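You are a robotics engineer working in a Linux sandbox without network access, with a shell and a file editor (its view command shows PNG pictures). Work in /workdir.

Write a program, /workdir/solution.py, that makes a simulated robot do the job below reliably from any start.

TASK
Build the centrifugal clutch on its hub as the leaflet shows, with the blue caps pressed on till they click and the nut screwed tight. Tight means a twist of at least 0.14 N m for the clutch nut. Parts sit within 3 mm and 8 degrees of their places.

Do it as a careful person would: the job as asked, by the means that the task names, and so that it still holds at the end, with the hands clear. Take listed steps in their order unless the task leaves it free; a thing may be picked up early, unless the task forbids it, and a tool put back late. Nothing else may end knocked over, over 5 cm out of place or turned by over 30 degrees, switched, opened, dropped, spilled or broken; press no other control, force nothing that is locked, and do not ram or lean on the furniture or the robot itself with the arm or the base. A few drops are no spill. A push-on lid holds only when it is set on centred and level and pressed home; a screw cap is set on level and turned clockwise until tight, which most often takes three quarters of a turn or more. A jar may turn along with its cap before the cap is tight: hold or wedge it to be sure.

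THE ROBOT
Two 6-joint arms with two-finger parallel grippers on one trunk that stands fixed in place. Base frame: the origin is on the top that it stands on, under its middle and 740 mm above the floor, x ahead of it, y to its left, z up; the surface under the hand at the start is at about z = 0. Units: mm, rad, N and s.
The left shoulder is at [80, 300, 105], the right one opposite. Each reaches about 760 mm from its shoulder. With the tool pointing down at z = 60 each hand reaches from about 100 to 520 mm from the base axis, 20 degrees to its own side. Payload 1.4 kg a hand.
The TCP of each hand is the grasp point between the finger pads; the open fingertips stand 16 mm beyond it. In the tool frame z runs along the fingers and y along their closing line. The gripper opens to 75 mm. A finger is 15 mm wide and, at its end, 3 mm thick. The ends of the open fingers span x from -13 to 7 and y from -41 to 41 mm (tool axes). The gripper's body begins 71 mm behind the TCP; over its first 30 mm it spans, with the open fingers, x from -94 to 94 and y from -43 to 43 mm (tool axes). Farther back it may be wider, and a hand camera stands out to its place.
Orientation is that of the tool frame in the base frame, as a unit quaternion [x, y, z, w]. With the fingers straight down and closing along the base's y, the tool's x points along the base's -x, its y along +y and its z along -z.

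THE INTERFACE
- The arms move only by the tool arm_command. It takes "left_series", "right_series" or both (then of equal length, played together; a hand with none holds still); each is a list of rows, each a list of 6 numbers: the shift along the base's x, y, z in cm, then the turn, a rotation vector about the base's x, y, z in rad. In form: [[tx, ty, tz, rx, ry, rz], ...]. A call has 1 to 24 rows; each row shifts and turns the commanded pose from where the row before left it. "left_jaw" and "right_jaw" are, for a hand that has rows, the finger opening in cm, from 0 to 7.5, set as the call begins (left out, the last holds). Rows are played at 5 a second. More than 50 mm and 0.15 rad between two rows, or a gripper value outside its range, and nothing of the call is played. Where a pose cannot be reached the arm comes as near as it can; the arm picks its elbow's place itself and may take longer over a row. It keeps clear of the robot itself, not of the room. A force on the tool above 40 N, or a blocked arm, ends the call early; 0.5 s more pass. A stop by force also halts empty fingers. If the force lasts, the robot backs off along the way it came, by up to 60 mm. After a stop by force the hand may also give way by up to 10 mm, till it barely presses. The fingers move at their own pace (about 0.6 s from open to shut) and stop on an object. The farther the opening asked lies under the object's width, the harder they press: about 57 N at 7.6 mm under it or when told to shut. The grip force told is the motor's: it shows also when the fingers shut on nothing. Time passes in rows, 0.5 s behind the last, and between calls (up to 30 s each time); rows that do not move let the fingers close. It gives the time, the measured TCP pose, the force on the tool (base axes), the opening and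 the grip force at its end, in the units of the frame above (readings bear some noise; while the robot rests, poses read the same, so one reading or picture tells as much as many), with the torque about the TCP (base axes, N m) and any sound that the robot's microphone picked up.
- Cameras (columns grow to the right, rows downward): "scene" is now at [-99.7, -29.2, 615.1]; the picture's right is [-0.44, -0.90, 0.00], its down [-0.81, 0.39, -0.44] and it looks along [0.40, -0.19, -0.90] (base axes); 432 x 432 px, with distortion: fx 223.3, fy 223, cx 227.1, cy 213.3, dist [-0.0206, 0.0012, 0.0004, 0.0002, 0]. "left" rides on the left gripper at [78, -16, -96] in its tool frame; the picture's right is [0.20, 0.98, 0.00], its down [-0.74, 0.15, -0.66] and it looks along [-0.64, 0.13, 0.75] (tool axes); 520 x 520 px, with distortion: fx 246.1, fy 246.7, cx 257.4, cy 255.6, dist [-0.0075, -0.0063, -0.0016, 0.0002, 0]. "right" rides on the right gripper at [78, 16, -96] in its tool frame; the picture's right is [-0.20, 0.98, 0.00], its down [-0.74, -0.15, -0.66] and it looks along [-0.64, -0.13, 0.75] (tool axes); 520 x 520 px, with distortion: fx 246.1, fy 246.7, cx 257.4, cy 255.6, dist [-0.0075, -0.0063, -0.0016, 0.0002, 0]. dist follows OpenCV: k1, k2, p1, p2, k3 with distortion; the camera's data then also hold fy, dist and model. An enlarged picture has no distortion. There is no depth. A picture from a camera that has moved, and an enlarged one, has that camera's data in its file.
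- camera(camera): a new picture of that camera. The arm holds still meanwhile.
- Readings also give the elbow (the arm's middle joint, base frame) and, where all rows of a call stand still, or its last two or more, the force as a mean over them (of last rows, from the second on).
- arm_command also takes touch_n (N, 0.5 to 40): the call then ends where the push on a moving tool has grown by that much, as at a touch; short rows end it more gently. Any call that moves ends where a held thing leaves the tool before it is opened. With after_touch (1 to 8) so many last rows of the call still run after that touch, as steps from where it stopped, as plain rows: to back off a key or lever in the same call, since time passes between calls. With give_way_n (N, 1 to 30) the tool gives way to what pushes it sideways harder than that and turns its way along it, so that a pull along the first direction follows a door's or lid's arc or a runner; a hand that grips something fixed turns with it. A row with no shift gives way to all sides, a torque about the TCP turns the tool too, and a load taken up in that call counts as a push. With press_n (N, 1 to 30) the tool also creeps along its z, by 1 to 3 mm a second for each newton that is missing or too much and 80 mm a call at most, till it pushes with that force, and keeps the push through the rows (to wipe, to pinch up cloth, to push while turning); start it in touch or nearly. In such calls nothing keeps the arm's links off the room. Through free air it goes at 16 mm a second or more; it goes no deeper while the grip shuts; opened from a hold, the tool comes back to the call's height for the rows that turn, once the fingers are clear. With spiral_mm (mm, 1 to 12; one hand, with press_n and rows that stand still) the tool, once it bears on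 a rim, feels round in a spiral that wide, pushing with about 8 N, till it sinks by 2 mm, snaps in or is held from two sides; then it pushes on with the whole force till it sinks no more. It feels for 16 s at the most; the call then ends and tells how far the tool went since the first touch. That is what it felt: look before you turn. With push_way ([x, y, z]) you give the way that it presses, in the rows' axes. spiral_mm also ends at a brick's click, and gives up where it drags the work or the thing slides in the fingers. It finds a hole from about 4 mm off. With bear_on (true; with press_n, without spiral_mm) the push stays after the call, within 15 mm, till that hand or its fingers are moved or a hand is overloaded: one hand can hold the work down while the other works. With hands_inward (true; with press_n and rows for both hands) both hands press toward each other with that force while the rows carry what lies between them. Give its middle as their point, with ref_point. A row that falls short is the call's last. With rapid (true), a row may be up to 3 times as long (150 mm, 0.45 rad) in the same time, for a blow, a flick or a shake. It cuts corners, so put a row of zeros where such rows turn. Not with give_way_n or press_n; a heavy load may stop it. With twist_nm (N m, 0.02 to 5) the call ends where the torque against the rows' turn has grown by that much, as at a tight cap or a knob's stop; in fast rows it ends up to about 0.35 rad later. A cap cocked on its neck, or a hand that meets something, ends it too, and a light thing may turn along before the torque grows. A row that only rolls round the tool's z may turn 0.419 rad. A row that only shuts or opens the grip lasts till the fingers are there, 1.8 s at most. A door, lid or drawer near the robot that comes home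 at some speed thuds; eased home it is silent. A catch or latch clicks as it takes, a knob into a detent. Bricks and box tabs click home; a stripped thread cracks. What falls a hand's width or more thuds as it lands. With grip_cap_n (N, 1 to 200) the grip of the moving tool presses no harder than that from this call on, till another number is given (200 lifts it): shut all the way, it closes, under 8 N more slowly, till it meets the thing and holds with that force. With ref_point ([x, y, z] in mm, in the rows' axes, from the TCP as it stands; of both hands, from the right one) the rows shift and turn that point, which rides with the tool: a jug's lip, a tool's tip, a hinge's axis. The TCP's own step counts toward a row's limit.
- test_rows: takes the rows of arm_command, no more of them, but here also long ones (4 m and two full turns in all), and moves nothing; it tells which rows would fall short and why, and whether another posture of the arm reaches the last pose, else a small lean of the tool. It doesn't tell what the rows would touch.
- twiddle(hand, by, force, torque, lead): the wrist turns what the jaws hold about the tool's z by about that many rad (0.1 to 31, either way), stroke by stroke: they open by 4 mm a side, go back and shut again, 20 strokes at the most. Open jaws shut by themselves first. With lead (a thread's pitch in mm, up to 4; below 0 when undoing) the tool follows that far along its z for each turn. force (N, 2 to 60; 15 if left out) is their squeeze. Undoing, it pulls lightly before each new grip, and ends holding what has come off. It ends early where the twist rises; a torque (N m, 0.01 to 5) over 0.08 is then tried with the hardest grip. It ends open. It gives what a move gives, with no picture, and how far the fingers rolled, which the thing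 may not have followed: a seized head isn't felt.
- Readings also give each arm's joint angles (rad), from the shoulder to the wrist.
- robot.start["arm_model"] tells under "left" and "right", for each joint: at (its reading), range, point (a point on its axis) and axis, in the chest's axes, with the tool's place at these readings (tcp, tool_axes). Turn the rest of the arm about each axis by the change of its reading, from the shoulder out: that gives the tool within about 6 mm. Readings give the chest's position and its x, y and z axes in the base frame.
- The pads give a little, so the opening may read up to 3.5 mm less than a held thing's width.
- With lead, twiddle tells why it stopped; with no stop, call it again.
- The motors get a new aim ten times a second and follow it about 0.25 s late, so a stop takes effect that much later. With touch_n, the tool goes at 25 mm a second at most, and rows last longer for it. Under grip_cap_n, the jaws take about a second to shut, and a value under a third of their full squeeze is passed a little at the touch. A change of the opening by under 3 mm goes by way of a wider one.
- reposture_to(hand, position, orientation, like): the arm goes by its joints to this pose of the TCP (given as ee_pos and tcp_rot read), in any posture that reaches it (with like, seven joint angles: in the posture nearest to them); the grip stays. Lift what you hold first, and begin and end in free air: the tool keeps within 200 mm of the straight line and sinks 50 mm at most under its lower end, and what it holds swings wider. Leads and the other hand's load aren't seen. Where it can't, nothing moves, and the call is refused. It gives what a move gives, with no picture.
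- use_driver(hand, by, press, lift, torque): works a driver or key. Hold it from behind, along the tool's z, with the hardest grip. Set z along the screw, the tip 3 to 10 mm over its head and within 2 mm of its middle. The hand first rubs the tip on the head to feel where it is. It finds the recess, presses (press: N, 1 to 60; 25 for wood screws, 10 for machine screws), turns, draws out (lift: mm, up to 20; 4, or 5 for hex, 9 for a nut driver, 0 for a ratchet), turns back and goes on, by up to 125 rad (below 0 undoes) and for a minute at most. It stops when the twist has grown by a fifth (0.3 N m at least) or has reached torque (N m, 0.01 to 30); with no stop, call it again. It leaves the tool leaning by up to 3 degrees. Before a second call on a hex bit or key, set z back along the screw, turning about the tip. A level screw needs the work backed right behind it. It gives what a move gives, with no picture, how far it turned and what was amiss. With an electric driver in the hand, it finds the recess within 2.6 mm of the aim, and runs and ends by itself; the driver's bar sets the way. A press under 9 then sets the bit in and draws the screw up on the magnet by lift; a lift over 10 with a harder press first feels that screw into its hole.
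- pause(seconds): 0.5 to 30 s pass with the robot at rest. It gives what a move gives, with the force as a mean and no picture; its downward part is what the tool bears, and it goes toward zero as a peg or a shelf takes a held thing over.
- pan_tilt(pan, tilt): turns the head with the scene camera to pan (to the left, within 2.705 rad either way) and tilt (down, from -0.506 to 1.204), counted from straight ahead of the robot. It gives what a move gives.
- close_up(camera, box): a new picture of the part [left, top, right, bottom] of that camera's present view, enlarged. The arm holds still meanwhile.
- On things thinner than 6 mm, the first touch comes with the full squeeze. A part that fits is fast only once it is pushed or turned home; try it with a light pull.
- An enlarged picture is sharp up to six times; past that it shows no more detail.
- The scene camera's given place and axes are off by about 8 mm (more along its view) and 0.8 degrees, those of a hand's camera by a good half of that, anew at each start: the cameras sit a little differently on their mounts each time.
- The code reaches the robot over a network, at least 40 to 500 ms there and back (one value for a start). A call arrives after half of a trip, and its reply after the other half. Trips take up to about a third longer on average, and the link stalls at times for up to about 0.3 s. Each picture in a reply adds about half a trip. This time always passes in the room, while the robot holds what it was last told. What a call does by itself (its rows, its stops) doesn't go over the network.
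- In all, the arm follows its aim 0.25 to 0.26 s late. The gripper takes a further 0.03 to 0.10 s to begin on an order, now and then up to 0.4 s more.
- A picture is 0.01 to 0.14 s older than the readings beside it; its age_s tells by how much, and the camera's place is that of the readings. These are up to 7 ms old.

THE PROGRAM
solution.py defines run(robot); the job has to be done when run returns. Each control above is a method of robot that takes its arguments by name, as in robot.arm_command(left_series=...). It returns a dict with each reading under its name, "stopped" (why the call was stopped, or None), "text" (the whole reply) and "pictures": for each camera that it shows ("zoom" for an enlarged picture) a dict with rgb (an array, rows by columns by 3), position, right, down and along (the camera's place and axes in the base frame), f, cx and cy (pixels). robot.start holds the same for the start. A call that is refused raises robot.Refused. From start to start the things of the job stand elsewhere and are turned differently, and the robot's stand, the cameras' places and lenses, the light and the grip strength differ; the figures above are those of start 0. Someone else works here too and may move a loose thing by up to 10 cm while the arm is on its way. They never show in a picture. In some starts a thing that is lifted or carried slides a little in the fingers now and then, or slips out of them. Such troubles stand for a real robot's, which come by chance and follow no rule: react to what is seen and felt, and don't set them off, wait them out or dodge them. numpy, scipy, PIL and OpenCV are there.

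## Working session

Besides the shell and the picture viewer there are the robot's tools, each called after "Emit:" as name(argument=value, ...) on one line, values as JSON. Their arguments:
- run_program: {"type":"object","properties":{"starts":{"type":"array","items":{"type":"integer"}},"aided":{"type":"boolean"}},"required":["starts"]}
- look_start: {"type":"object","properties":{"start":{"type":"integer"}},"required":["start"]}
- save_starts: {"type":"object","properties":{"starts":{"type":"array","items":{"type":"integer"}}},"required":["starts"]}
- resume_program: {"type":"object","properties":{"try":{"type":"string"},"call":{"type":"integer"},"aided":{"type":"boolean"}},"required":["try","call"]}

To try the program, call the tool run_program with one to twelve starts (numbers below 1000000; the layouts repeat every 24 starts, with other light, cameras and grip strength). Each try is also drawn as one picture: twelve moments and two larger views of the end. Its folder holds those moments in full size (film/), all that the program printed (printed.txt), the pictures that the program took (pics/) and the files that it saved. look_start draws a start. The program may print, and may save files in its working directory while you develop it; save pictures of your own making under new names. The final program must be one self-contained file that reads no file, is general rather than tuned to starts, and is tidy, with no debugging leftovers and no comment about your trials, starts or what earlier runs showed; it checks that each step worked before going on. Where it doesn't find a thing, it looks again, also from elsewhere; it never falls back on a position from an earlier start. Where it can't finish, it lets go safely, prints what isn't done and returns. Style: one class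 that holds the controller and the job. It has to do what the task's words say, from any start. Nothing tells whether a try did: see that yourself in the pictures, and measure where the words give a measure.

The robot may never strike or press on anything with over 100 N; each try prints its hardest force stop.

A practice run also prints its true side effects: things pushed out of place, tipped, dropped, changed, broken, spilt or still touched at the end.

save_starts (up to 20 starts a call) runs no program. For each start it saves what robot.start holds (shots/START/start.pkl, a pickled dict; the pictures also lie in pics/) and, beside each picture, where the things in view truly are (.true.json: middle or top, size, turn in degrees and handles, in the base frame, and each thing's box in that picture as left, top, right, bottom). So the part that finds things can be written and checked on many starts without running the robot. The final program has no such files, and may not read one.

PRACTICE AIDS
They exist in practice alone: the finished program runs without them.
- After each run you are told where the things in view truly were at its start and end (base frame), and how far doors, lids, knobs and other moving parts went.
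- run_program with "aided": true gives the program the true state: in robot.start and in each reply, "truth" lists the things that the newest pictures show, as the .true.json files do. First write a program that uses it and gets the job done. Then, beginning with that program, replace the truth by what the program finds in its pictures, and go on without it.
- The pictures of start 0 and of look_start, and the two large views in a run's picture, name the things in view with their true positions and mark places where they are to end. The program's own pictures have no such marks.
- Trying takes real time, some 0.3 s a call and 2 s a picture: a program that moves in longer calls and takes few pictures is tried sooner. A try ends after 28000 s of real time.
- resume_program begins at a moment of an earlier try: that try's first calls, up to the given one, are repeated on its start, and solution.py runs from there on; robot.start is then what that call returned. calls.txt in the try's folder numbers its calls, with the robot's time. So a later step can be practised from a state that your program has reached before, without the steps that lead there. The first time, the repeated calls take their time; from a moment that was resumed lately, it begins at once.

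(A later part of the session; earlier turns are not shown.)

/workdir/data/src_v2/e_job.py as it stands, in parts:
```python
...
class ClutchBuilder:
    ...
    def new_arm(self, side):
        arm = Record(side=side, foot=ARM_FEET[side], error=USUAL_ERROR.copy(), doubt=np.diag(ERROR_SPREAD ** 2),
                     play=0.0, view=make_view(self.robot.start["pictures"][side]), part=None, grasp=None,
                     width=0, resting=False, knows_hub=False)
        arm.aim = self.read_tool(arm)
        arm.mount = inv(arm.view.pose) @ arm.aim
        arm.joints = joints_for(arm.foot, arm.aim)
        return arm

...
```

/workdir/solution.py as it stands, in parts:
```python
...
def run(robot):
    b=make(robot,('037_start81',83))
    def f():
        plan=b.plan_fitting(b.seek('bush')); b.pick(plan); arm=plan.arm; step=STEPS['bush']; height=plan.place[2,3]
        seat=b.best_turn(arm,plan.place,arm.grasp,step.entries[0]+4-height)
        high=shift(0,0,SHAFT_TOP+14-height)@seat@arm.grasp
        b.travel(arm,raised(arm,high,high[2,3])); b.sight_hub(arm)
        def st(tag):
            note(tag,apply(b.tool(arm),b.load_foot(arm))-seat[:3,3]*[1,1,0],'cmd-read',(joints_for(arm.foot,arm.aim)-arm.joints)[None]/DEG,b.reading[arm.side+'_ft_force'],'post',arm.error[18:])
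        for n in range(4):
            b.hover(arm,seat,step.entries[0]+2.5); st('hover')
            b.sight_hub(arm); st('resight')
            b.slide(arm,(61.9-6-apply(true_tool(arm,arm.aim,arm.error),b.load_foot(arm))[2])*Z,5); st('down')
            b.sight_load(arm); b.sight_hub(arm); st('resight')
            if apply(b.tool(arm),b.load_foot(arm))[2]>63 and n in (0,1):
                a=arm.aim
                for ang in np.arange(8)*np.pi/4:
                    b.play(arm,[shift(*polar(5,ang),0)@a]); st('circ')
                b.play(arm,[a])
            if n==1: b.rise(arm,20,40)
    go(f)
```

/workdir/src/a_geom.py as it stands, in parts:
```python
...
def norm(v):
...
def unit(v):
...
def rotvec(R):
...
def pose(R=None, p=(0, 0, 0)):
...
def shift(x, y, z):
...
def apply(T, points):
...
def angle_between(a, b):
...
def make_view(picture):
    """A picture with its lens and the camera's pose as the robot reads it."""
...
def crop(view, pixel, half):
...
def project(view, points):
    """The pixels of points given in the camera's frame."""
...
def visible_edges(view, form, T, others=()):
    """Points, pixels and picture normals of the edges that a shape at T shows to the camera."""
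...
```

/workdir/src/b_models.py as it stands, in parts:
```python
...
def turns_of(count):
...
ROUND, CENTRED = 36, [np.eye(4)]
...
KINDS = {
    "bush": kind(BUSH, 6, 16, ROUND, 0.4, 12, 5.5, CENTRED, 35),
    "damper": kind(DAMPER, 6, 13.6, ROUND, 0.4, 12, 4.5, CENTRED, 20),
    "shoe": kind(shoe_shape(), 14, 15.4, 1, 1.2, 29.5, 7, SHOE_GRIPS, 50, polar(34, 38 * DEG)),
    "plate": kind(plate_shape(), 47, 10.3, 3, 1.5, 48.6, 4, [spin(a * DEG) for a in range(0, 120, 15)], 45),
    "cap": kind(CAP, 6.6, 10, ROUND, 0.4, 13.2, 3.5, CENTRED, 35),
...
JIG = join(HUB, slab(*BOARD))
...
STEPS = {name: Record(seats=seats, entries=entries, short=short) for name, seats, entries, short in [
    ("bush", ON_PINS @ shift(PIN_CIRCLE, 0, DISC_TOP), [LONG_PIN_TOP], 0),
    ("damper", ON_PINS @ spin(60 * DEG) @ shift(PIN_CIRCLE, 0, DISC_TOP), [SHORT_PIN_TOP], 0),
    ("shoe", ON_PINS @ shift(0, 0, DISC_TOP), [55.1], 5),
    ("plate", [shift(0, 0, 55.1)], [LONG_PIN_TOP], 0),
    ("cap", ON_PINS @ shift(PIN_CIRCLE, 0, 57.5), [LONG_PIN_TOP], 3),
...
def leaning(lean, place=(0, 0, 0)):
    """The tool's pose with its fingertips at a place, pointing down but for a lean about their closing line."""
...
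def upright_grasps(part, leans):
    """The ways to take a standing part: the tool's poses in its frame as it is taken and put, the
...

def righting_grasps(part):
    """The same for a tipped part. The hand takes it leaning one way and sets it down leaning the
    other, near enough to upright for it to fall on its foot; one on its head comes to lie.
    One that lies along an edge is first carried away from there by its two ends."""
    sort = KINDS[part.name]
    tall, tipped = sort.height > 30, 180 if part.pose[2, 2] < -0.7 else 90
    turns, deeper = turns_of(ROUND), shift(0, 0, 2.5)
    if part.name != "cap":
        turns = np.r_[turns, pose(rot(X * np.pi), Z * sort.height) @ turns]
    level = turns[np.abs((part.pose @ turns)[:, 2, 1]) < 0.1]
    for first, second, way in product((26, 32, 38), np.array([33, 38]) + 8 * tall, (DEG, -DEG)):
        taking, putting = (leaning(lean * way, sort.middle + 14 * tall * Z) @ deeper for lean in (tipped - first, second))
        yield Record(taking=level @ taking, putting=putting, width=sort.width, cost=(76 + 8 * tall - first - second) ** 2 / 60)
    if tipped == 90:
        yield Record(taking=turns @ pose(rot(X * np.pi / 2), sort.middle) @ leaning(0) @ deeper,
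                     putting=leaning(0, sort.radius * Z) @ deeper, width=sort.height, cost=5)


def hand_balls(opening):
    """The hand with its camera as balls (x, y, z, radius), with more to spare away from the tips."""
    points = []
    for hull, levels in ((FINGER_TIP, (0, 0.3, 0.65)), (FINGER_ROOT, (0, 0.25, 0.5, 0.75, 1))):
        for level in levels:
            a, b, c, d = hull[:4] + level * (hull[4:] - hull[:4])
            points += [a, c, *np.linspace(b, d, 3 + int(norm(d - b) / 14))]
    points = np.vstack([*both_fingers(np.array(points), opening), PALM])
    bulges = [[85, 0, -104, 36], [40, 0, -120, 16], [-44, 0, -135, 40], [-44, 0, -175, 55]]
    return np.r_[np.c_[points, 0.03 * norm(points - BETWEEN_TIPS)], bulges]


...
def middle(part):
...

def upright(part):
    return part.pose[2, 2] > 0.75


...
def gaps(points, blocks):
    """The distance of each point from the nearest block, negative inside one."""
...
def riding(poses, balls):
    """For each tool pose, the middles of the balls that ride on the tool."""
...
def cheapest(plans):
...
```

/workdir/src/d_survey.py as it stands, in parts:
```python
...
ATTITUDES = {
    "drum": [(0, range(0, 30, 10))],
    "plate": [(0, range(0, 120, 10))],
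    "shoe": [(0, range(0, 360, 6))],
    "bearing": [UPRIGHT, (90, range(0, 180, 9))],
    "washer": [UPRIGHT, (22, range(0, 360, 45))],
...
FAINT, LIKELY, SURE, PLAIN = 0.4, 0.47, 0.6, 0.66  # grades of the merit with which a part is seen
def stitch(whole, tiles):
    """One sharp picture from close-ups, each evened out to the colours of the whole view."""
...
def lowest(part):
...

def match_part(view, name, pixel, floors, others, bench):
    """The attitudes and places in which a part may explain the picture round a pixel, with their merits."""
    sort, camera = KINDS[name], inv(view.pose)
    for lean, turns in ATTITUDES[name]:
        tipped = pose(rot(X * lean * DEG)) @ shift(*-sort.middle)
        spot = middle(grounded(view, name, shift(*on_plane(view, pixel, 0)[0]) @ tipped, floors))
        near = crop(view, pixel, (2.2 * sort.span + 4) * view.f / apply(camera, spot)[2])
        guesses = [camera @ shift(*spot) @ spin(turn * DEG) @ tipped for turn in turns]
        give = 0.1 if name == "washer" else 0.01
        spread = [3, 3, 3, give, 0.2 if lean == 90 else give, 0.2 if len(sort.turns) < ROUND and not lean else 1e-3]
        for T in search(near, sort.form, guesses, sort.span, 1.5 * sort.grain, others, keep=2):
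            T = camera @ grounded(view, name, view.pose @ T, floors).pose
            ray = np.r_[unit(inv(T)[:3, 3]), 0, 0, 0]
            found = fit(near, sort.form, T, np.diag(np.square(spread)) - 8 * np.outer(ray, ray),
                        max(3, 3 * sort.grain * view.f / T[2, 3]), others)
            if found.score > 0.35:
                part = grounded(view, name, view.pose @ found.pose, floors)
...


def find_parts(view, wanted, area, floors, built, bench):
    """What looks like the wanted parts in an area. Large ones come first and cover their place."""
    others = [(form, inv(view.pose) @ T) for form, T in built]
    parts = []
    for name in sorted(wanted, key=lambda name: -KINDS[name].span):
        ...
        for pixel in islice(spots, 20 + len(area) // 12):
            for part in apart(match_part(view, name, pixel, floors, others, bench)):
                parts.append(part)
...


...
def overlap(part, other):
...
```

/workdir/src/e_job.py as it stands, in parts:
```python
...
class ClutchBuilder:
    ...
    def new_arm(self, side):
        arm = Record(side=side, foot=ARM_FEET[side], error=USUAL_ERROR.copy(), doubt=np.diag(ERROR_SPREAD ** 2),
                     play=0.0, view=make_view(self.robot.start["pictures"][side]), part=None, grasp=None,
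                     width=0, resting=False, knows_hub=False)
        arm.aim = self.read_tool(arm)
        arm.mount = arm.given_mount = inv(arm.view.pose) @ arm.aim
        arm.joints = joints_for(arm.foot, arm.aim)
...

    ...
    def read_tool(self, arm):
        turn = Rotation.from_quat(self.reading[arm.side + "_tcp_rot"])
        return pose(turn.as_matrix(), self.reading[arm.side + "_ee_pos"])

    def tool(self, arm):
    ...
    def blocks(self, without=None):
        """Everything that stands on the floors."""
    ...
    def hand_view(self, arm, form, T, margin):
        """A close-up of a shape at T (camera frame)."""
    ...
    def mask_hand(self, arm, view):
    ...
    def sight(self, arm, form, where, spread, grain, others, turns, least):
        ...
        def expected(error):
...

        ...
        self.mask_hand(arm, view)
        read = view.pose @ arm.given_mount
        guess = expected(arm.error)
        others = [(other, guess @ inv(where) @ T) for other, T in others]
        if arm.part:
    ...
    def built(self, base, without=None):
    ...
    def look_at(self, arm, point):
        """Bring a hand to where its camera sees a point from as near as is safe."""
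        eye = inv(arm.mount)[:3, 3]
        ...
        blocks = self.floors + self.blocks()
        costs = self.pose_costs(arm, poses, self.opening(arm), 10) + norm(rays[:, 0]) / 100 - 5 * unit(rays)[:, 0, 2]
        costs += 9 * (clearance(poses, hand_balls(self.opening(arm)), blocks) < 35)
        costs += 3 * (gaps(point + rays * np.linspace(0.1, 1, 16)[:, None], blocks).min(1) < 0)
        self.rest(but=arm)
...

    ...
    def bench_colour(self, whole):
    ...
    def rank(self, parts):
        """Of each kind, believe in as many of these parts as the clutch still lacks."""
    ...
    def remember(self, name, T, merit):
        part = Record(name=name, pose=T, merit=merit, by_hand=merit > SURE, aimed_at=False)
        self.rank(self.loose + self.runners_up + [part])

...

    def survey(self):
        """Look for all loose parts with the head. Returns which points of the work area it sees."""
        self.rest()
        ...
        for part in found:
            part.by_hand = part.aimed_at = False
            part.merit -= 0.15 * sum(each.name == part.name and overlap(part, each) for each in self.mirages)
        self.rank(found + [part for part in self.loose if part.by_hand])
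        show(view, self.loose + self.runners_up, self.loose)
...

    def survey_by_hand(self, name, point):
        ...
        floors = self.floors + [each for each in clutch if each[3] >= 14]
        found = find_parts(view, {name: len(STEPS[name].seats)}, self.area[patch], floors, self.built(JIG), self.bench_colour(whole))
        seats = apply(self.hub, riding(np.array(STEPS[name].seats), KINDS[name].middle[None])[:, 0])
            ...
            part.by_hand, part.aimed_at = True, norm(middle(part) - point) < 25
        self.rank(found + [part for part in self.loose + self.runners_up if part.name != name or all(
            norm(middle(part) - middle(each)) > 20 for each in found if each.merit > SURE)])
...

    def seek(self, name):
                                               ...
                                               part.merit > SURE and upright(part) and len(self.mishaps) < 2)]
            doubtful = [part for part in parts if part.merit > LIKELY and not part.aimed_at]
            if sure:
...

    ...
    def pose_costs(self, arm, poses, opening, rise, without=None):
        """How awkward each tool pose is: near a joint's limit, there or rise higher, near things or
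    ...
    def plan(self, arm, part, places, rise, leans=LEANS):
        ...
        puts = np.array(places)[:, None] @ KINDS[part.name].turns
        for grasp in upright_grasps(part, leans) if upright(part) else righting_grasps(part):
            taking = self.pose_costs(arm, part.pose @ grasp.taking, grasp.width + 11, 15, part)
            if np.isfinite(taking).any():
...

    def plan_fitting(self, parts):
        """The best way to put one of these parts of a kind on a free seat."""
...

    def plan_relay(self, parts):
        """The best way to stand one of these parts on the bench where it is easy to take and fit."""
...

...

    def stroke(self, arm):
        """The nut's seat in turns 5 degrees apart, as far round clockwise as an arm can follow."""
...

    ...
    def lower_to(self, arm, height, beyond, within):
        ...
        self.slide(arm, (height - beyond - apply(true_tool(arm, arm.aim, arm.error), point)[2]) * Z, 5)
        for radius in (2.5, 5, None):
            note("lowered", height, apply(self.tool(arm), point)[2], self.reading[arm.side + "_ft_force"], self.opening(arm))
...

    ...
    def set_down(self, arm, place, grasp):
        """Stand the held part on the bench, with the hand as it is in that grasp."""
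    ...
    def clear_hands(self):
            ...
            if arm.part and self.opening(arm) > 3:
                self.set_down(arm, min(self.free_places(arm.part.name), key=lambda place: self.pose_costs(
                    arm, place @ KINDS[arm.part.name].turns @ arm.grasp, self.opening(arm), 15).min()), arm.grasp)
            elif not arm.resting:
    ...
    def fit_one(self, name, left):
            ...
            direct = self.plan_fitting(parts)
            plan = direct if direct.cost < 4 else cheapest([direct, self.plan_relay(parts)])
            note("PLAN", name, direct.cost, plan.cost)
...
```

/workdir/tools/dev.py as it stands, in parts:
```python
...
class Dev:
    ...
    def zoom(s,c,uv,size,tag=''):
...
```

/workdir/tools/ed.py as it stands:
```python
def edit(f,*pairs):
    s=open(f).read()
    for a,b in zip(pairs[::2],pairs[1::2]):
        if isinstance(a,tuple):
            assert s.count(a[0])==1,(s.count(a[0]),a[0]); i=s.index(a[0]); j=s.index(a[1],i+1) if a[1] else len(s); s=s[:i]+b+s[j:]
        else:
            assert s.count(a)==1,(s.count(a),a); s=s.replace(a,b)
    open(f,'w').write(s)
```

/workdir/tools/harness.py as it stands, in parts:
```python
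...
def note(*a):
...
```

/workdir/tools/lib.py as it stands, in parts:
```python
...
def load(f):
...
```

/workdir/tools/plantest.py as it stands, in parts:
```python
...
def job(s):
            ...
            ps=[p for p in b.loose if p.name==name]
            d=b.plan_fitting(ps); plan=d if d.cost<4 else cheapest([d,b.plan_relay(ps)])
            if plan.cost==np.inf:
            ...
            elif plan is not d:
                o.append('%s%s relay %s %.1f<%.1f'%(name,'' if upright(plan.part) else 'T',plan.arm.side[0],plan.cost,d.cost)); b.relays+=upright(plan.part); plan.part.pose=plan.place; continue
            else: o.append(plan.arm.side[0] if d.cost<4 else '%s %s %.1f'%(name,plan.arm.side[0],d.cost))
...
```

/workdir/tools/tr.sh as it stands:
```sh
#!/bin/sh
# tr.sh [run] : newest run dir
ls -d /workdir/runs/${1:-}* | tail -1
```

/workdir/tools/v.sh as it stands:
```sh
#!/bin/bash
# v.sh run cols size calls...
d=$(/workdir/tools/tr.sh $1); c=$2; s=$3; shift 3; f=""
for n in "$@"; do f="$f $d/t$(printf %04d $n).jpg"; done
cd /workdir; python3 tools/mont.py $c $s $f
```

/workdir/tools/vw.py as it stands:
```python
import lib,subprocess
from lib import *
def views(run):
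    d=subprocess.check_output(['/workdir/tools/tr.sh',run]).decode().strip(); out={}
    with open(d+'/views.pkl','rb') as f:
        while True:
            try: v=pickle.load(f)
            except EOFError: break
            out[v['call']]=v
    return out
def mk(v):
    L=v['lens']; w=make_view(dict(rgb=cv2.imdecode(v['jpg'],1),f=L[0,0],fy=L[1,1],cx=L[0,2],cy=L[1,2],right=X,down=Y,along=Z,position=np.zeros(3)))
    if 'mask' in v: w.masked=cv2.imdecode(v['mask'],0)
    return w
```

```bash
cd /workdir && cat > /tmp/a.py <<'EOF'
import sys; sys.path.insert(0,'/workdir/tools')
from vw import *
import glob,json,re
np.set_printoptions(precision=2,suppress=True)
for run in ('037_start81','036_start48','035_start71'):
  fs=sorted(glob.glob('runs/%s/rd*.pkl'%run),key=lambda f:int(re.findall(r'rd(\d+)',f)[0]))
  if not fs: print(glob.glob('runs/035*')); continue
  ck=pickle.load(open(fs[0].replace('rd','ck'),'rb'))
  print(run,[inv(getattr(a,'given_mount',a.mount))[:3,3] for a in ck['arms']])
  for f in fs:
    c=int(re.findall(r'rd(\d+)',f)[0]); r=pickle.load(open(f,'rb'))
    for f in glob.glob('runs/%s/pics/%03d*.json'%(run,c)):
        j=json.load(open(f))
        P=pose(np.array([j['right'],j['down'],j['along']]).T,j['position'])
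        for s in ('left','right'):
            T=pose(Rotation.from_quat(r[s+'_tcp_rot']).as_matrix(),r[s+'_ee_pos']); m=(inv(T)@P)
            if norm(m[:3,3])<135: print(c,s,m[:3,3],rotvec(m)/DEG)
for s in range(8):
    r=pickle.load(open('shots/%d/start.pkl'%s,'rb'))
    print(s,[ (inv(pose(Rotation.from_quat(r[k+'_tcp_rot']).as_matrix(),r[k+'_ee_pos']))@make_view(r['pictures'][k]).pose)[:3,3] for k in ('left','right')])
EOF
python3 /tmp/a.py | cut -c1-200; ls runs/037_start81/pics | wc -l;  ls runs/037_start81/pics | tail -3
```

```text
037_start81 [array([ 79.95, -16.59, -97.27]), array([ 78.03,  15.54, -96.52])]
83 left [ 79.81 -18.46 -95.39] [-34.61 -28.55  74.57]
348 left [  7.54 -86.88 -86.89] [-31.92 -10.57  54.9 ]
572 right [ 88.    -5.59 -73.44] [-24.98 -39.4  106.22]
036_start48 [array([ 76.09, -20.96, -90.63]), array([ 74.5 ,  15.91, -93.74])]
261 right [-74.99  53.8  -69.13] [ -16.37   73.16 -150.41]
313 right [ 67.33 -51.02 -85.59] [-34.81 -27.59  80.64]
035_start71 [array([ 72.77, -15.3 , -87.5 ]), array([ 74.93,  13.75, -89.34])]
88 right [ 82.31  14.59 -94.37] [-31.85 -37.14  96.59]
168 right [  6.2  -74.81 -45.29] [-28.92 -37.72 101.72]
351 right [-92.86  36.17 -73.84] [ -21.07   67.45 -139.5 ]
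0 [array([ 76.86, -15.79, -97.24]), array([ 78.33,  16.29, -96.48])]
1 [array([ 79.65, -16.59, -96.81]), array([ 78.28,  15.91, -96.15])]
2 [array([ 78.62, -17.65, -96.78]), array([ 77.8 ,  15.94, -96.55])]
3 [array([ 77.73, -14.84, -97.33]), array([ 78.88,  16.64, -96.86])]
4 [array([ 78.69, -16.84, -95.38]), array([ 77.74,  15.99, -96.64])]
5 [array([ 76.72, -17.64, -97.22]), array([ 78.  ,  16.94, -96.69])]
6 [array([ 80.25, -15.79, -96.82]), array([ 78.28,  15.84, -96.72])]
7 [array([ 76.53, -15.34, -97.45]), array([ 78.34,  16.89, -96.79])]
1010
997_zoom.png
998_zoom.json
998_zoom.png
```

```bash
cd /workdir && cat > /tmp/a.py <<'EOF'
import sys; sys.path.insert(0,'/workdir/tools')
from vw import *
import glob,json,re
np.set_printoptions(precision=2,suppress=True)
for run in ('037_start81','036_start48'):
  fs=sorted(glob.glob('runs/%s/rd*.pkl'%run),key=lambda f:int(re.findall(r'rd(\d+)',f)[0]))
  V=views(run); J=[json.load(open(f)) for f in sorted(glob.glob('runs/%s/pics/*zoom.json'%run))]
  for f in fs:
    c=int(re.findall(r'rd(\d+)',f)[0]); r=pickle.load(open(f,'rb'))
    if c not in V: continue
    L=V[c]['lens']
    for j in J:
      if abs(j['cx']-L[0,2])+abs(j['cy']-L[1,2])+abs(j['f']-L[0,0])<.2:
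        P=pose(np.array([j['right'],j['down'],j['along']]).T,j['position'])
        for s in ('left','right'):
            T=pose(Rotation.from_quat(r[s+'_tcp_rot']).as_matrix(),r[s+'_ee_pos']); m=(inv(T)@P)
            if norm(abs(m[:3,3])-[78,16,96])<6: print(c,s,m[:3,3],rotvec(m)/DEG)
EOF
python3 /tmp/a.py | cut -c1-200
```

```text
62 left [ 79.41 -17.67 -97.14] [-34.29 -27.86  74.82]
83 left [ 79.07 -17.64 -97.03] [-34.34 -27.91  74.71]
180 right [ 78.65  15.61 -96.51] [-29.55 -36.23  96.87]
212 left [ 80.   -17.19 -96.87] [-34.28 -27.97  74.83]
243 left [ 79.08 -17.68 -96.97] [-34.31 -27.98  74.76]
324 left [ 80.29 -16.65 -97.34] [-34.33 -28.02  74.72]
348 left [ 79.62 -17.46 -96.98] [-34.46 -27.86  74.74]
442 right [ 78.65  16.43 -96.62] [-29.51 -36.36  96.83]
545 right [ 78.17  15.68 -96.99] [-29.52 -36.15  96.9 ]
572 right [ 78.34  16.42 -96.91] [-29.51 -36.22  97.  ]
84 right [ 78.32  15.88 -96.77] [-29.41 -36.15  96.87]
109 right [ 78.57  15.76 -96.78] [-29.48 -36.06  96.83]
133 right [ 78.26  15.69 -96.35] [-29.46 -36.2   96.81]
157 right [ 78.54  16.09 -96.52] [-29.45 -36.14  96.82]
184 right [ 78.74  16.31 -96.21] [-29.46 -36.27  96.9 ]
210 right [ 78.24  15.67 -96.66] [-29.42 -36.22  96.77]
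235 right [ 78.17  15.99 -96.88] [-29.38 -36.13  96.76]
261 right [ 78.66  16.34 -96.58] [-29.6  -36.14  96.91]
285 right [ 78.46  15.73 -96.68] [-29.42 -36.1   96.79]
313 right [ 78.42  16.15 -96.73] [-29.43 -36.08  96.88]
438 right [ 78.4   16.33 -96.72] [-29.66 -36.07  96.83]
510 right [ 78.93  16.29 -96.35] [-29.51 -36.18  96.85]
559 right [ 78.32  16.17 -96.23] [-29.61 -36.41  96.75]
591 right [ 77.78  15.9  -96.75] [-29.49 -36.36  96.82]
```

```bash
cd /workdir && cat > /tmp/e1.py <<'EOF'
import sys; sys.path.insert(0,'/workdir/tools')
from ed import edit
edit('src/e_job.py',
"arm.mount = arm.given_mount = inv","arm.mount = inv",
"""        read = view.pose @ arm.given_mount
        guess = expected(arm.error)
""","",
"for radius in (2.5, 5, None):","for radius in (5, 7.5, None):")
EOF
python3 /tmp/e1.py; cat tools/hdet.py; python3 tools/hdet.py 037_start81 cap 643 666 687 735 782 897 951
```

```text
"""re-run find_parts on saved hand views: hdet.py run name calls..."""
from det import *
d=glob.glob('runs/'+sys.argv[1]+'*')[0]; name=sys.argv[2]
for c in map(int,sys.argv[3:]):
    m,hub,_=level(f'{d}/sv{c}.pkl'); k=max(x for x in [int(f.split('/ck')[1][:-4]) for f in glob.glob(d+'/ck*')] if x<=c)
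    b=ClutchBuilder.__new__(ClutchBuilder); b.__dict__=pickle.load(open(f'{d}/ck{k}.pkl','rb'))
    clutch = solid_blocks(SPINDLE, b.hub) + [each for part in b.fitted for each in part_blocks(part)]
    patch=b.area[norm((b.area-m.pose[:3,3])[:,:2])<260]; t0=time.time()
    f=find_parts(m,{name:3},patch,b.floors+[e for e in clutch if e[3]>=14],b.built(JIG),b.bench_colour(m))
    print(c,'%.0fs'%(time.time()-t0),['%.2f(%.2f %.2f %.2f) t%d %s'%(p.merit,p.found.score,p.found.shown,p.ring,angle_between(p.pose[:3,2],Z)/DEG,middle(p).astype(int)) for p in f[:3]])
643 7s ['0.78(0.78 0.84 1.00) t179 [407  70   5]', '0.59(0.94 0.44 1.00) t0 [330  84  61]', '0.52(0.82 0.45 1.00) t0 [311  20  61]']
666 8s ['0.70(0.91 0.54 1.00) t0 [310  22  61]', '0.62(0.62 0.86 1.00) t89 [141 -40   6]']
687 8s ['0.67(0.76 0.61 1.00) t0 [314  22  61]', '0.56(0.56 0.84 1.00) t90 [178  -2   6]']
735 8s ['0.68(0.68 1.00 1.00) t90 [178  -3   6]', '0.49(0.95 0.37 1.00) t179 [331  84  61]']
782 7s ['0.76(0.84 0.64 1.00) t179 [308  22  61]', '0.59(0.59 0.87 1.00) t89 [135 -61   6]']
897 7s ['0.68(0.78 0.61 1.00) t0 [331  86  61]', '0.57(0.57 0.86 1.00) t0 [139  88   5]']
951 8s ['0.83(0.83 1.00 1.00) t0 [140  85   5]', '0.49(0.77 0.45 1.00) t0 [332  84  61]', '0.48(0.77 0.44 1.00) t0 [314  21  61]']
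```

```bash
cd /workdir && cat >> tools/hdet.py <<'EOF'
    f=[p for p in f if middle(p)[2]<45]
    if f:
        p=f[0]; T=inv(m.pose)@p.pose; n=crop(m,project(m,apply(T,KINDS[name].middle)),2.5*KINDS[name].span*m.f/T[2,3]); k=480/len(n.rgb); im=cv2.resize(n.rgb[...,::-1],(480,480),interpolation=cv2.INTER_CUBIC)
        for u in visible_edges(n,KINDS[name].form,p.found.pose)[1]: cv2.circle(im,tuple(np.round(((u+.5)*k-.5)*8).astype(int)),8,(0,255,0),-1,cv2.LINE_AA,3)
        cv2.putText(im,'%d %.2f %.1fpx/mm'%(c,p.merit,m.f/T[2,3]),(3,470),0,.6,(0,255,255),2); ims=globals().get('ims',[])+[im]
ims+=[ims[0]*0]*(-len(ims)%4); cv2.imwrite('view/m.png',np.vstack([np.hstack(ims[i:i+4]) for i in range(0,len(ims),4)]))
EOF
python3 tools/hdet.py 037_start81 cap 643 666 687 735 782 897 922 951 >/dev/null
```

```text
(no output)
```

View /workdir/view/m.png

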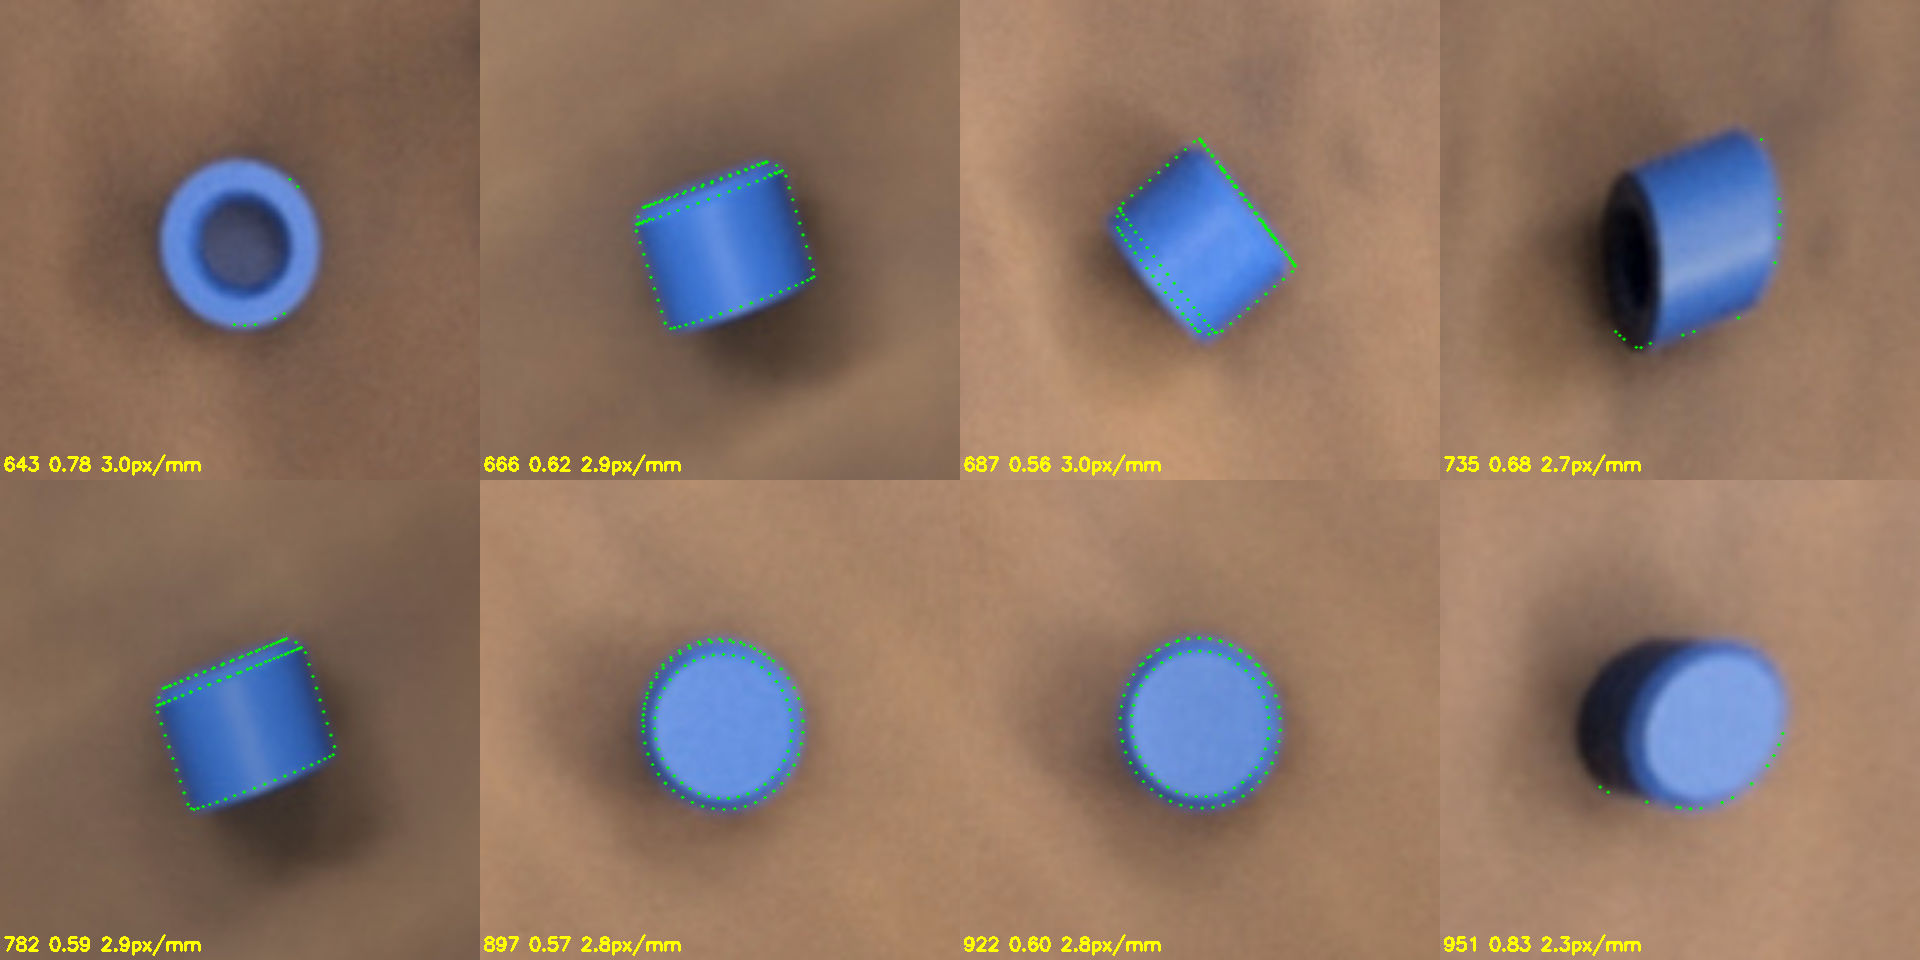

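```bash
cd /workdir && d=$(tools/tr.sh 037_start81); awk '($1>=643 && $1<=687) || ($1>=735 && $1<=757) || ($1>=876 && $1<=897)|| ($1>=243 && $1<=297)' $d/trace.txt | grep -v lag | cut -c1-150
```

```text
243 sight 2.5 0.52 1.00 [-0.1 -0.0 0.8 0.0 0.1 -0.0]
243 INSPECT damper [0.0 0.1 0.8] 0.11
243 CK t=263 clock 272.10
249 SURVEY 12 cap 0.91T damper 0.48Th
268 SURVEY 12 cap 0.91T damper 0.62T
274 SURVEY 12 cap 0.91T damper 0.66Th
274 PLAN damper inf 2.93
277 sight 5.4 0.75 0.60 [-0.6 6.9 2.9 -0.1 -1.2 0.0]
279 sight 2.1 0.75 0.85 [-0.1 -0.7 -0.1 -0.3 0.1 -0.0]
281 pick damper [0.2 -0.0 -0.6 0.3 0.0 -0.4]
282 grip 11.20 20.40
284 load 0.70 0.55 [0.0 -0.4 0.6 0.1 -0.2 -0.0]
297 SURVEY 12 cap 0.91T damper 0.88h
297 PLAN damper 1.08 1.08
643 SURVEY 5 cap 0.79Th
643 PLAN cap inf 4.14
646 sight 5.2 0.64 1.00 [-1.8 -1.3 -1.9 0.6 0.2 -0.0]
648 sight 1.6 0.64 1.00 [0.3 0.0 0.1 0.2 0.0 0.0]
650 pick cap [-1.1 -0.1 -1.3 -0.2 0.3 -0.2]
651 grip 11.90 31.20
653 load 0.65 0.56 [-0.0 -0.3 1.6 -0.1 -0.1 -0.0]
666 SURVEY 5 cap 0.62Th
666 PLAN cap inf 7.25
669 sight 5.1 0.84 0.94 [-2.8 0.7 -0.8 -3.2 0.4 0.0]
671 sight 1.5 0.73 0.92 [-0.1 0.2 0.0 -0.3 0.1 -0.0]
673 pick cap [-0.2 -0.0 0.2 -0.1 -0.0 0.4]
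674 grip 9.40 32.50
676 load 0.78 0.34 [-1.2 0.2 -0.0 0.0 -0.0 0.0]
687 SURVEY 5 cap 0.56Th
735 SURVEY 5 cap 0.68Th
735 PLAN cap inf 7.25
738 sight 5.1 0.57 0.88 [0.5 0.1 -0.1 -3.9 -0.7 0.0]
740 sight 1.5 0.51 0.95 [0.7 -0.6 0.5 2.6 1.0 0.0]
743 pick cap [-0.7 -0.1 0.4 -0.1 0.7 -0.3]
744 grip 9.40 39.30
746 load 0.77 0.20 [-0.4 -0.2 1.1 0.2 0.4 0.0]
757 SURVEY 5 cap 0.56Th
876 SURVEY 5 cap 0.58Th
876 PLAN cap inf 6.94
879 sight 5.1 0.91 1.00 [-1.9 0.2 -3.4 -2.5 0.5 0.0]
881 sight 1.5 0.87 1.00 [0.0 -0.1 0.5 0.0 -0.2 0.0]
882 pick cap [-0.1 0.1 -0.5 -0.4 -0.2 0.3]
883 grip 12.20 30.90
885 load 0.89 0.50 [-0.2 1.9 -0.3 0.4 0.7 0.0]
897 SURVEY 5 cap 0.57h
```

```bash
cd /workdir && tools/v.sh 037_start81 4 460 243 648 653 671 740 746 881 885
```

```text
(no output)
```

View /workdir/view/m.png

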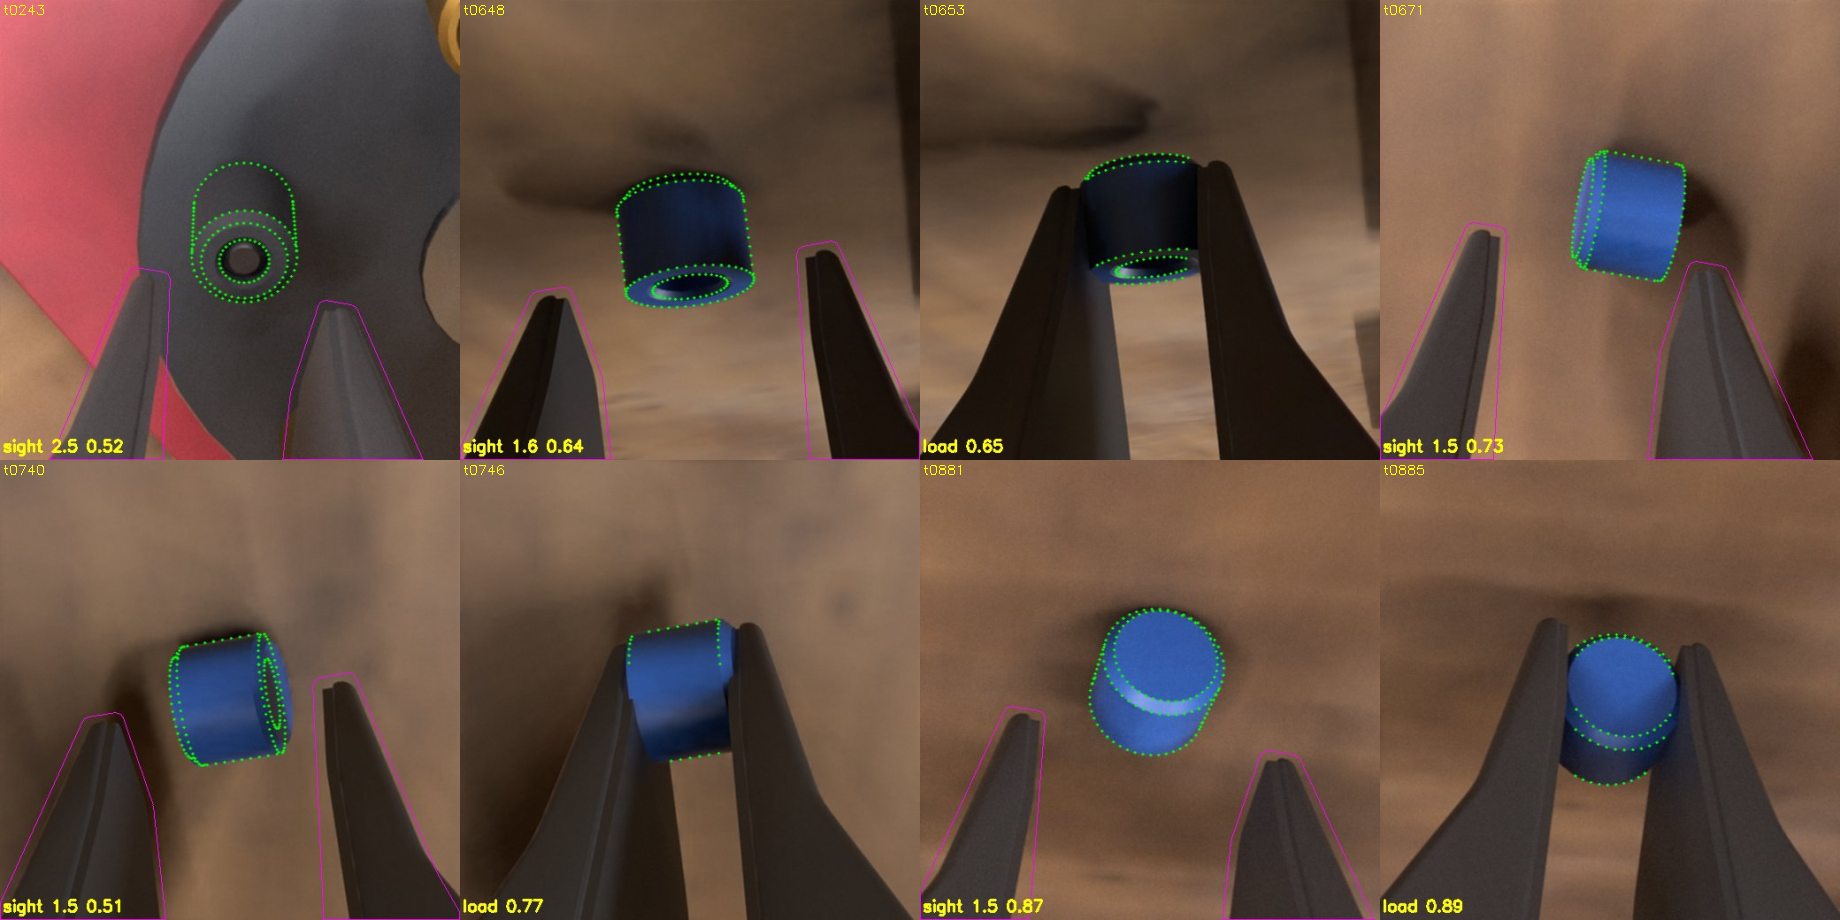

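```bash
cd /workdir && cp -r src data/src_v3 && cat > /tmp/e1.py <<'EOF'
import sys; sys.path.insert(0,'/workdir/tools')
from ed import edit
edit('src/b_models.py',
("def righting_grasps(part):","def hand_balls"),
'''def righting_grasps(part):
    """The same for a tipped part. The hand takes it leaning one way and sets it down leaning the
    other, near enough to upright for it to fall on its foot; one on its head comes to lie."""
    sort, turns = KINDS[part.name], turns_of(ROUND)
    tall = sort.height > 30
    if part.name != "cap":
        turns = np.r_[turns, pose(rot(X * np.pi), Z * sort.height) @ turns]
    level = turns[np.abs((part.pose @ turns)[:, 2, 1]) < 0.1]
    for first, second, way in product((26, 32, 38), np.array([33, 38]) + 8 * tall, (DEG, -DEG)):
        taking, putting = (leaning((tipping(part.pose) - lean) * way, sort.middle + 14 * tall * Z) @ DEEPER
                           for lean in (first, 90 - second))
        yield Record(taking=level @ taking, putting=putting, width=sort.width, cost=(76 + 8 * tall - first - second) ** 2 / 60)


def end_grasps(part):
    """The same for a lying part that is carried by its two ends to where it can be righted."""
    sort = KINDS[part.name]
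    for way in (1, -1):
        grasp = pose(rot(X * way * np.pi / 2), sort.middle) @ leaning(0) @ DEEPER
        yield Record(taking=sort.turns @ grasp, putting=grasp, width=sort.height, cost=1)


''',
'''GAZE = ''','''DEEPER = shift(0, 0, 2.5)  # the fingertips reach past the middle of what is round between them
GAZE = ''',
'''def upright(part):
    return part.pose[2, 2] > 0.75
''','''def tipping(T):
    """0 for a part that stands, 90 for one that lies and 180 for one on its head."""
    return 90 * round(angle_between(T[:3, 2], Z) / (90 * DEG))


def upright(part):
    return not tipping(part.pose)
''')
edit('src/e_job.py',
'''        for grasp in upright_grasps(part, leans) if upright(part) else righting_grasps(part):
''','''        tipped_grasps = end_grasps if tipping(part.pose) == tipping(places[0]) else righting_grasps
        for grasp in upright_grasps(part, leans) if upright(part) else tipped_grasps(part):
''',
("    def plan_relay(self, parts):","    def stroke("),
'''    def plan_relay(self, parts, tipped):
        """The best way to set one of these parts on the bench, standing where it is easy
        to take and fit, or lying where it is easy to stand up."""
        name = parts[0].name
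        parts = [part for part in parts if tipping(part.pose) - tipped in (0, 90)]
        if not parts:
            return cheapest([])
        places, stands = self.free_places(name, tipped), self.free_places(name, 0)
        onward = [cheapest(plan for arm in self.arms for plan in self.plan(arm, there, stands, 15)).cost + 3 if tipped
                  else self.plan_fitting([there]).cost for there in (Record(name=name, pose=place) for place in places)]
        plans = [plan for arm in self.arms for part in parts for plan in self.plan(arm, part, places, 15)]
        for plan in plans:
            plan.cost += min(onward[plan.index], 50) + 1.5 + 2 * self.relays
        return cheapest(plans)

    def free_places(self, name, tipped):
        """Poses for a part on the bare bench, with room round them, that both hands reach."""
        sort = KINDS[name]
        spots = np.mgrid[140:400:20, -200:201:20, 0:1].reshape(3, -1).T
        room = gaps(spots, self.floors[1:] + self.blocks()) - sort.span
        merit = np.minimum(room, 50) - np.maximum(np.max([norm((spots - arm.foot)[:, :2]) for arm in self.arms], 0) - 360, 0) / 4
        first = spots[merit.argmax()]
        second = spots[np.where(norm(spots - first) > 50, merit, -999).argmax()]
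        part = Record(name=name, pose=pose(rot(X * tipped * DEG)) @ shift(*-sort.middle))
        turns = turns_of(12) if tipped else turns_of(8)[:max(8 // len(sort.turns), 1)]
        return [shift(*spot - lowest(part) * Z) @ turn @ part.pose for spot in (first, second) for turn in turns]

''',
'''cheapest([direct, self.plan_relay(parts)])''','''cheapest([direct, self.plan_relay(parts, 0), self.plan_relay(parts, 90)])''',
'''                self.set_down(arm, min(self.free_places(arm.part.name), key=lambda place: self.pose_costs(
''','''                places = self.free_places(arm.part.name, tipping(arm.part.pose))
                self.set_down(arm, min(places, key=lambda place: self.pose_costs(
''',
''' + norm(rays[:, 0]) / 100 - 5 * unit(rays)[:, 0, 2]
''',''' + norm(rays[:, 0]) / 100
        costs += 3 * np.abs(np.arccos(unit(rays)[:, 0, 2]) - 25 * DEG)
''',
'''"""Bring a hand to where its camera sees a point from as near as is safe."""''','''"""Bring a hand to where its camera sees a point, a little from the side and from as near as is safe."""''',
'''part = Record(name=name, pose=T, merit=merit, by_hand=merit > SURE, aimed_at=False)
        self.rank(self.loose + self.runners_up + [part])''',
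'''self.rank(self.loose + self.runners_up + [Record(name=name, pose=T, merit=merit, by_hand=merit > SURE)])''',
'''    def survey(self):
''','''    def doubts(self, part):
        """How often a hand has looked at this part in vain."""
        return sum(each.name == part.name and overlap(part, each) for each in self.mirages)

    def survey(self):
''',
'''            part.by_hand = part.aimed_at = False
            part.merit -= 0.15 * sum(each.name == part.name and overlap(part, each) for each in self.mirages)
''','''            part.by_hand, part.merit = False, part.merit - 0.15 * self.doubts(part)
''',
("        found = find_parts(view, {name: len","        self.rank(found + [part for part in self.loose + self.runners_up if"),
'''        built, bench = self.built(JIG), self.bench_colour(whole)
        found = find_parts(view, {name: len(STEPS[name].seats)}, self.area[patch], floors, built, bench)
        seats = apply(self.hub, riding(np.array(STEPS[name].seats), KINDS[name].middle[None])[:, 0])
        likeliest, found = [part for part in found if norm(seats - middle(part)).min() > 12][:3], []
        for part in likeliest:
            T = inv(whole.pose) @ part.pose
            close = stitch(whole, [self.hand_view(arm, KINDS[name].form, T, 12)])
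            self.mask_hand(arm, close)
            found += match_part(close, name, project(close, apply(T, KINDS[name].middle)), floors, built, bench)
            note(None, close, part, found)
        for part in found:
            part.by_hand = True
        if not any(part.merit > SURE for part in found):
            self.mishaps.append(self.tool(arm))
''',
"part.merit > LIKELY and not part.aimed_at]","part.merit > LIKELY and self.doubts(part) < 3]")
edit('src/d_survey.py',
'''def match_part(view, name, pixel, floors, others, bench):''','''def match_part(view, name, pixel, floors, built, bench):''',
'''    for lean, turns in ATTITUDES[name]:''','''    others = [(form, camera @ T) for form, T in built]
    for lean, turns in ATTITUDES[name]:''',
'''    others = [(form, inv(view.pose) @ T) for form, T in built]
''','',
'''match_part(view, name, pixel, floors, others, bench))''','''match_part(view, name, pixel, floors, built, bench))''')
edit('tools/plantest.py','b.plan_relay(ps)]','b.plan_relay(ps,0),b.plan_relay(ps,90)]',"'' if upright(plan.part) else 'T'","'%d>%d'%(tipping(plan.part.pose),tipping(plan.place))")
EOF
python3 /tmp/e1.py; timeout 550 python3 tools/plantest.py 2 7 9 10 12 17 19 23; cat tools/det.py
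```

```text
7 hub 307,-73 stroke 0/46: l bush90>0 relay r 2.7<inf r bush90>0 relay l 4.9<inf r r l r l r r r r r r bearing l 5.2 r r nut0>0 relay l 6.5<inf r 14s
2 hub 267,-82 stroke 0/46: l l bush90>0 relay l 2.6<inf r r r r l r shoe r 4.6 r r l r r r l r 14s
10 hub 310,-136 stroke 0/45: r r r r r r r r r r r r cap90>0 relay l 3.6<inf r r r r r 7s
9 hub 302,79 stroke 45/0: l l l l l damper90>90 relay l 6.2<inf damper90>0 relay r 3.3<inf l l l r r l l cap180>90 relay l 7.0<inf cap90>0 relay r 3.5<inf l l r l l 18s
17 hub 319,-134 stroke 0/46: r r l r r damper90>0 relay r 3.3<inf r r r r r r r r r r r r 9s
12 hub 310,70 stroke 45/0: l l bush90>0 relay l 3.9<inf l l l l l l shoe0>0 relay r 4.3<inf l l l l cap180>90 relay l 7.2<inf cap90>0 relay r 3.5<inf r l r l l 20s
23 hub 314,-131 stroke 0/45: r l l r r damper90>0 relay r 3.7<inf r r r shoe0>0 relay l 11.1<inf r r r r r bearing0>0 relay l 5.0<7.1 r r r nut0>0 relay l 2.0<inf r 13s
19 hub 313,-42 stroke 3/46: l l bush90>0 relay l 2.8<inf r l r damper90>90 relay l 6.3<inf damper90>0 relay r 3.1<inf r l r r r r l l r r l r 18s
from offline import *
import time,multiprocessing,os
cv2.setNumThreads(1)
def level(s):
    if isinstance(s,str) and '/sv' in s:
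        m=pickle.load(open(s,'rb')); m.rgb=cv2.imdecode(m.rgb,1); m.smooth=cv2.GaussianBlur(np.float32(m.rgb),(0,0),.8); m.masked=cv2.dilate(cv2.erode(np.uint8(m.rgb.max(-1)<3),np.ones((21,21))),np.ones((29,29)))
        return m,pickle.load(open(glob.glob(os.path.dirname(s)+'/ck*.pkl')[0],'rb'))['hub'],1
    if isinstance(s,str):
        m=pickle.load(open(s,'rb'))[0]; m.rgb=cv2.imdecode(m.rgb,1); m.masked=cv2.imdecode(m.masked,0); m.smooth=cv2.GaussianBlur(np.float32(m.rgb),(0,0),.8); r=m.jig
    else:
        m=getmos(s); m.masked=cv2.dilate(cv2.erode(np.uint8(m.rgb.sum(-1)==0),np.ones((21,21))),np.ones((29,29))); r=fit(m,JIG,inv(m.pose)@HUBS[s]['W']@spin(-HUBS[s]['phase']-BASE_YAW),[3,3,3,.01,.01,.01],8)
    W=m.pose@r.pose; hub=shift(*W[:2,3],0)@spin(heading(W[:,0])); m.pose=hub@inv(r.pose); return m,hub,r.score
def one(s):
    t0=time.time(); m,hub,sc=level(s); floors,fix=jig_blocks(hub); area=work_area(hub,scenery_blocks(find_leaflet(m,hub)))
    px=project(m,apply(inv(m.pose),area[gaps(area,floors[1:])>10])); bench=np.median(sample(m.smooth,px[None,in_picture(m,px)])[0],0)
    parts=find_parts(m,{n:len(s.seats) for n,s in STEPS.items()},area,floors,[(JIG,hub)],bench); old=not isinstance(s,str)
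    if isinstance(s,str): s=int(s.split('start')[1].split('/')[0])
    tr=[t for t in TRUTH[s%24] if t['kind'] in KINDS]; C=np.array([middle(Record(name=t['kind'],pose=tpose(t))) for t in tr])
    d=[min((middle(p)-c for c,t in zip(C,tr) if t['kind']==p.name),key=norm) for p in parts if p.merit>.6]; off=np.median(d,0)
    pickle.dump((hub,off,parts,find_leaflet(m,hub)),open('data/found%d.pkl'%s,'wb'))
    used=set(); o=[]
    for t,c in zip(tr,C):
        k=[i for i,p in enumerate(parts) if p.name==t['kind'] and norm((middle(p)-c-off)[:2])<10]
        if not k: o.append('-%s'%t['kind']); continue
        used.add(k[0]); p=parts[k[0]]; tilt=angle_between(p.pose[:3,2],Z)/DEG
        if p.merit<.6 or abs(tilt-t['tilt'])>15: o.append('%s %.2f(%.2f %.2f %.1f) t%d/%d'%(p.name,p.merit,p.found.score,p.ring,p.tint,tilt,t['tilt']))
    f=['%s %.2f t%d'%(p.name,p.merit,angle_between(p.pose[:3,2],Z)/DEG) for i,p in enumerate(parts) if i not in used and p.merit>.55]
    print(s,'%.0fs'%(time.time()-t0),', '.join(o),*(['FALSE:']+f[:1] if f else []),flush=True)
def firsts(): return [min(glob.glob(d+'/sv*.pkl'),key=lambda f:int(f.split('/sv')[1][:-4])) for d in sorted(glob.glob('runs/*')) if glob.glob(d+'/sv[0-9][0-9].pkl')]
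if __name__=='__main__':
    multiprocessing.Pool(2).map(one,[int(a) if a.isdigit() else a for a in sys.argv[1:]] or glob.glob('runs/031*/mos.pkl')+firsts(),1)
```

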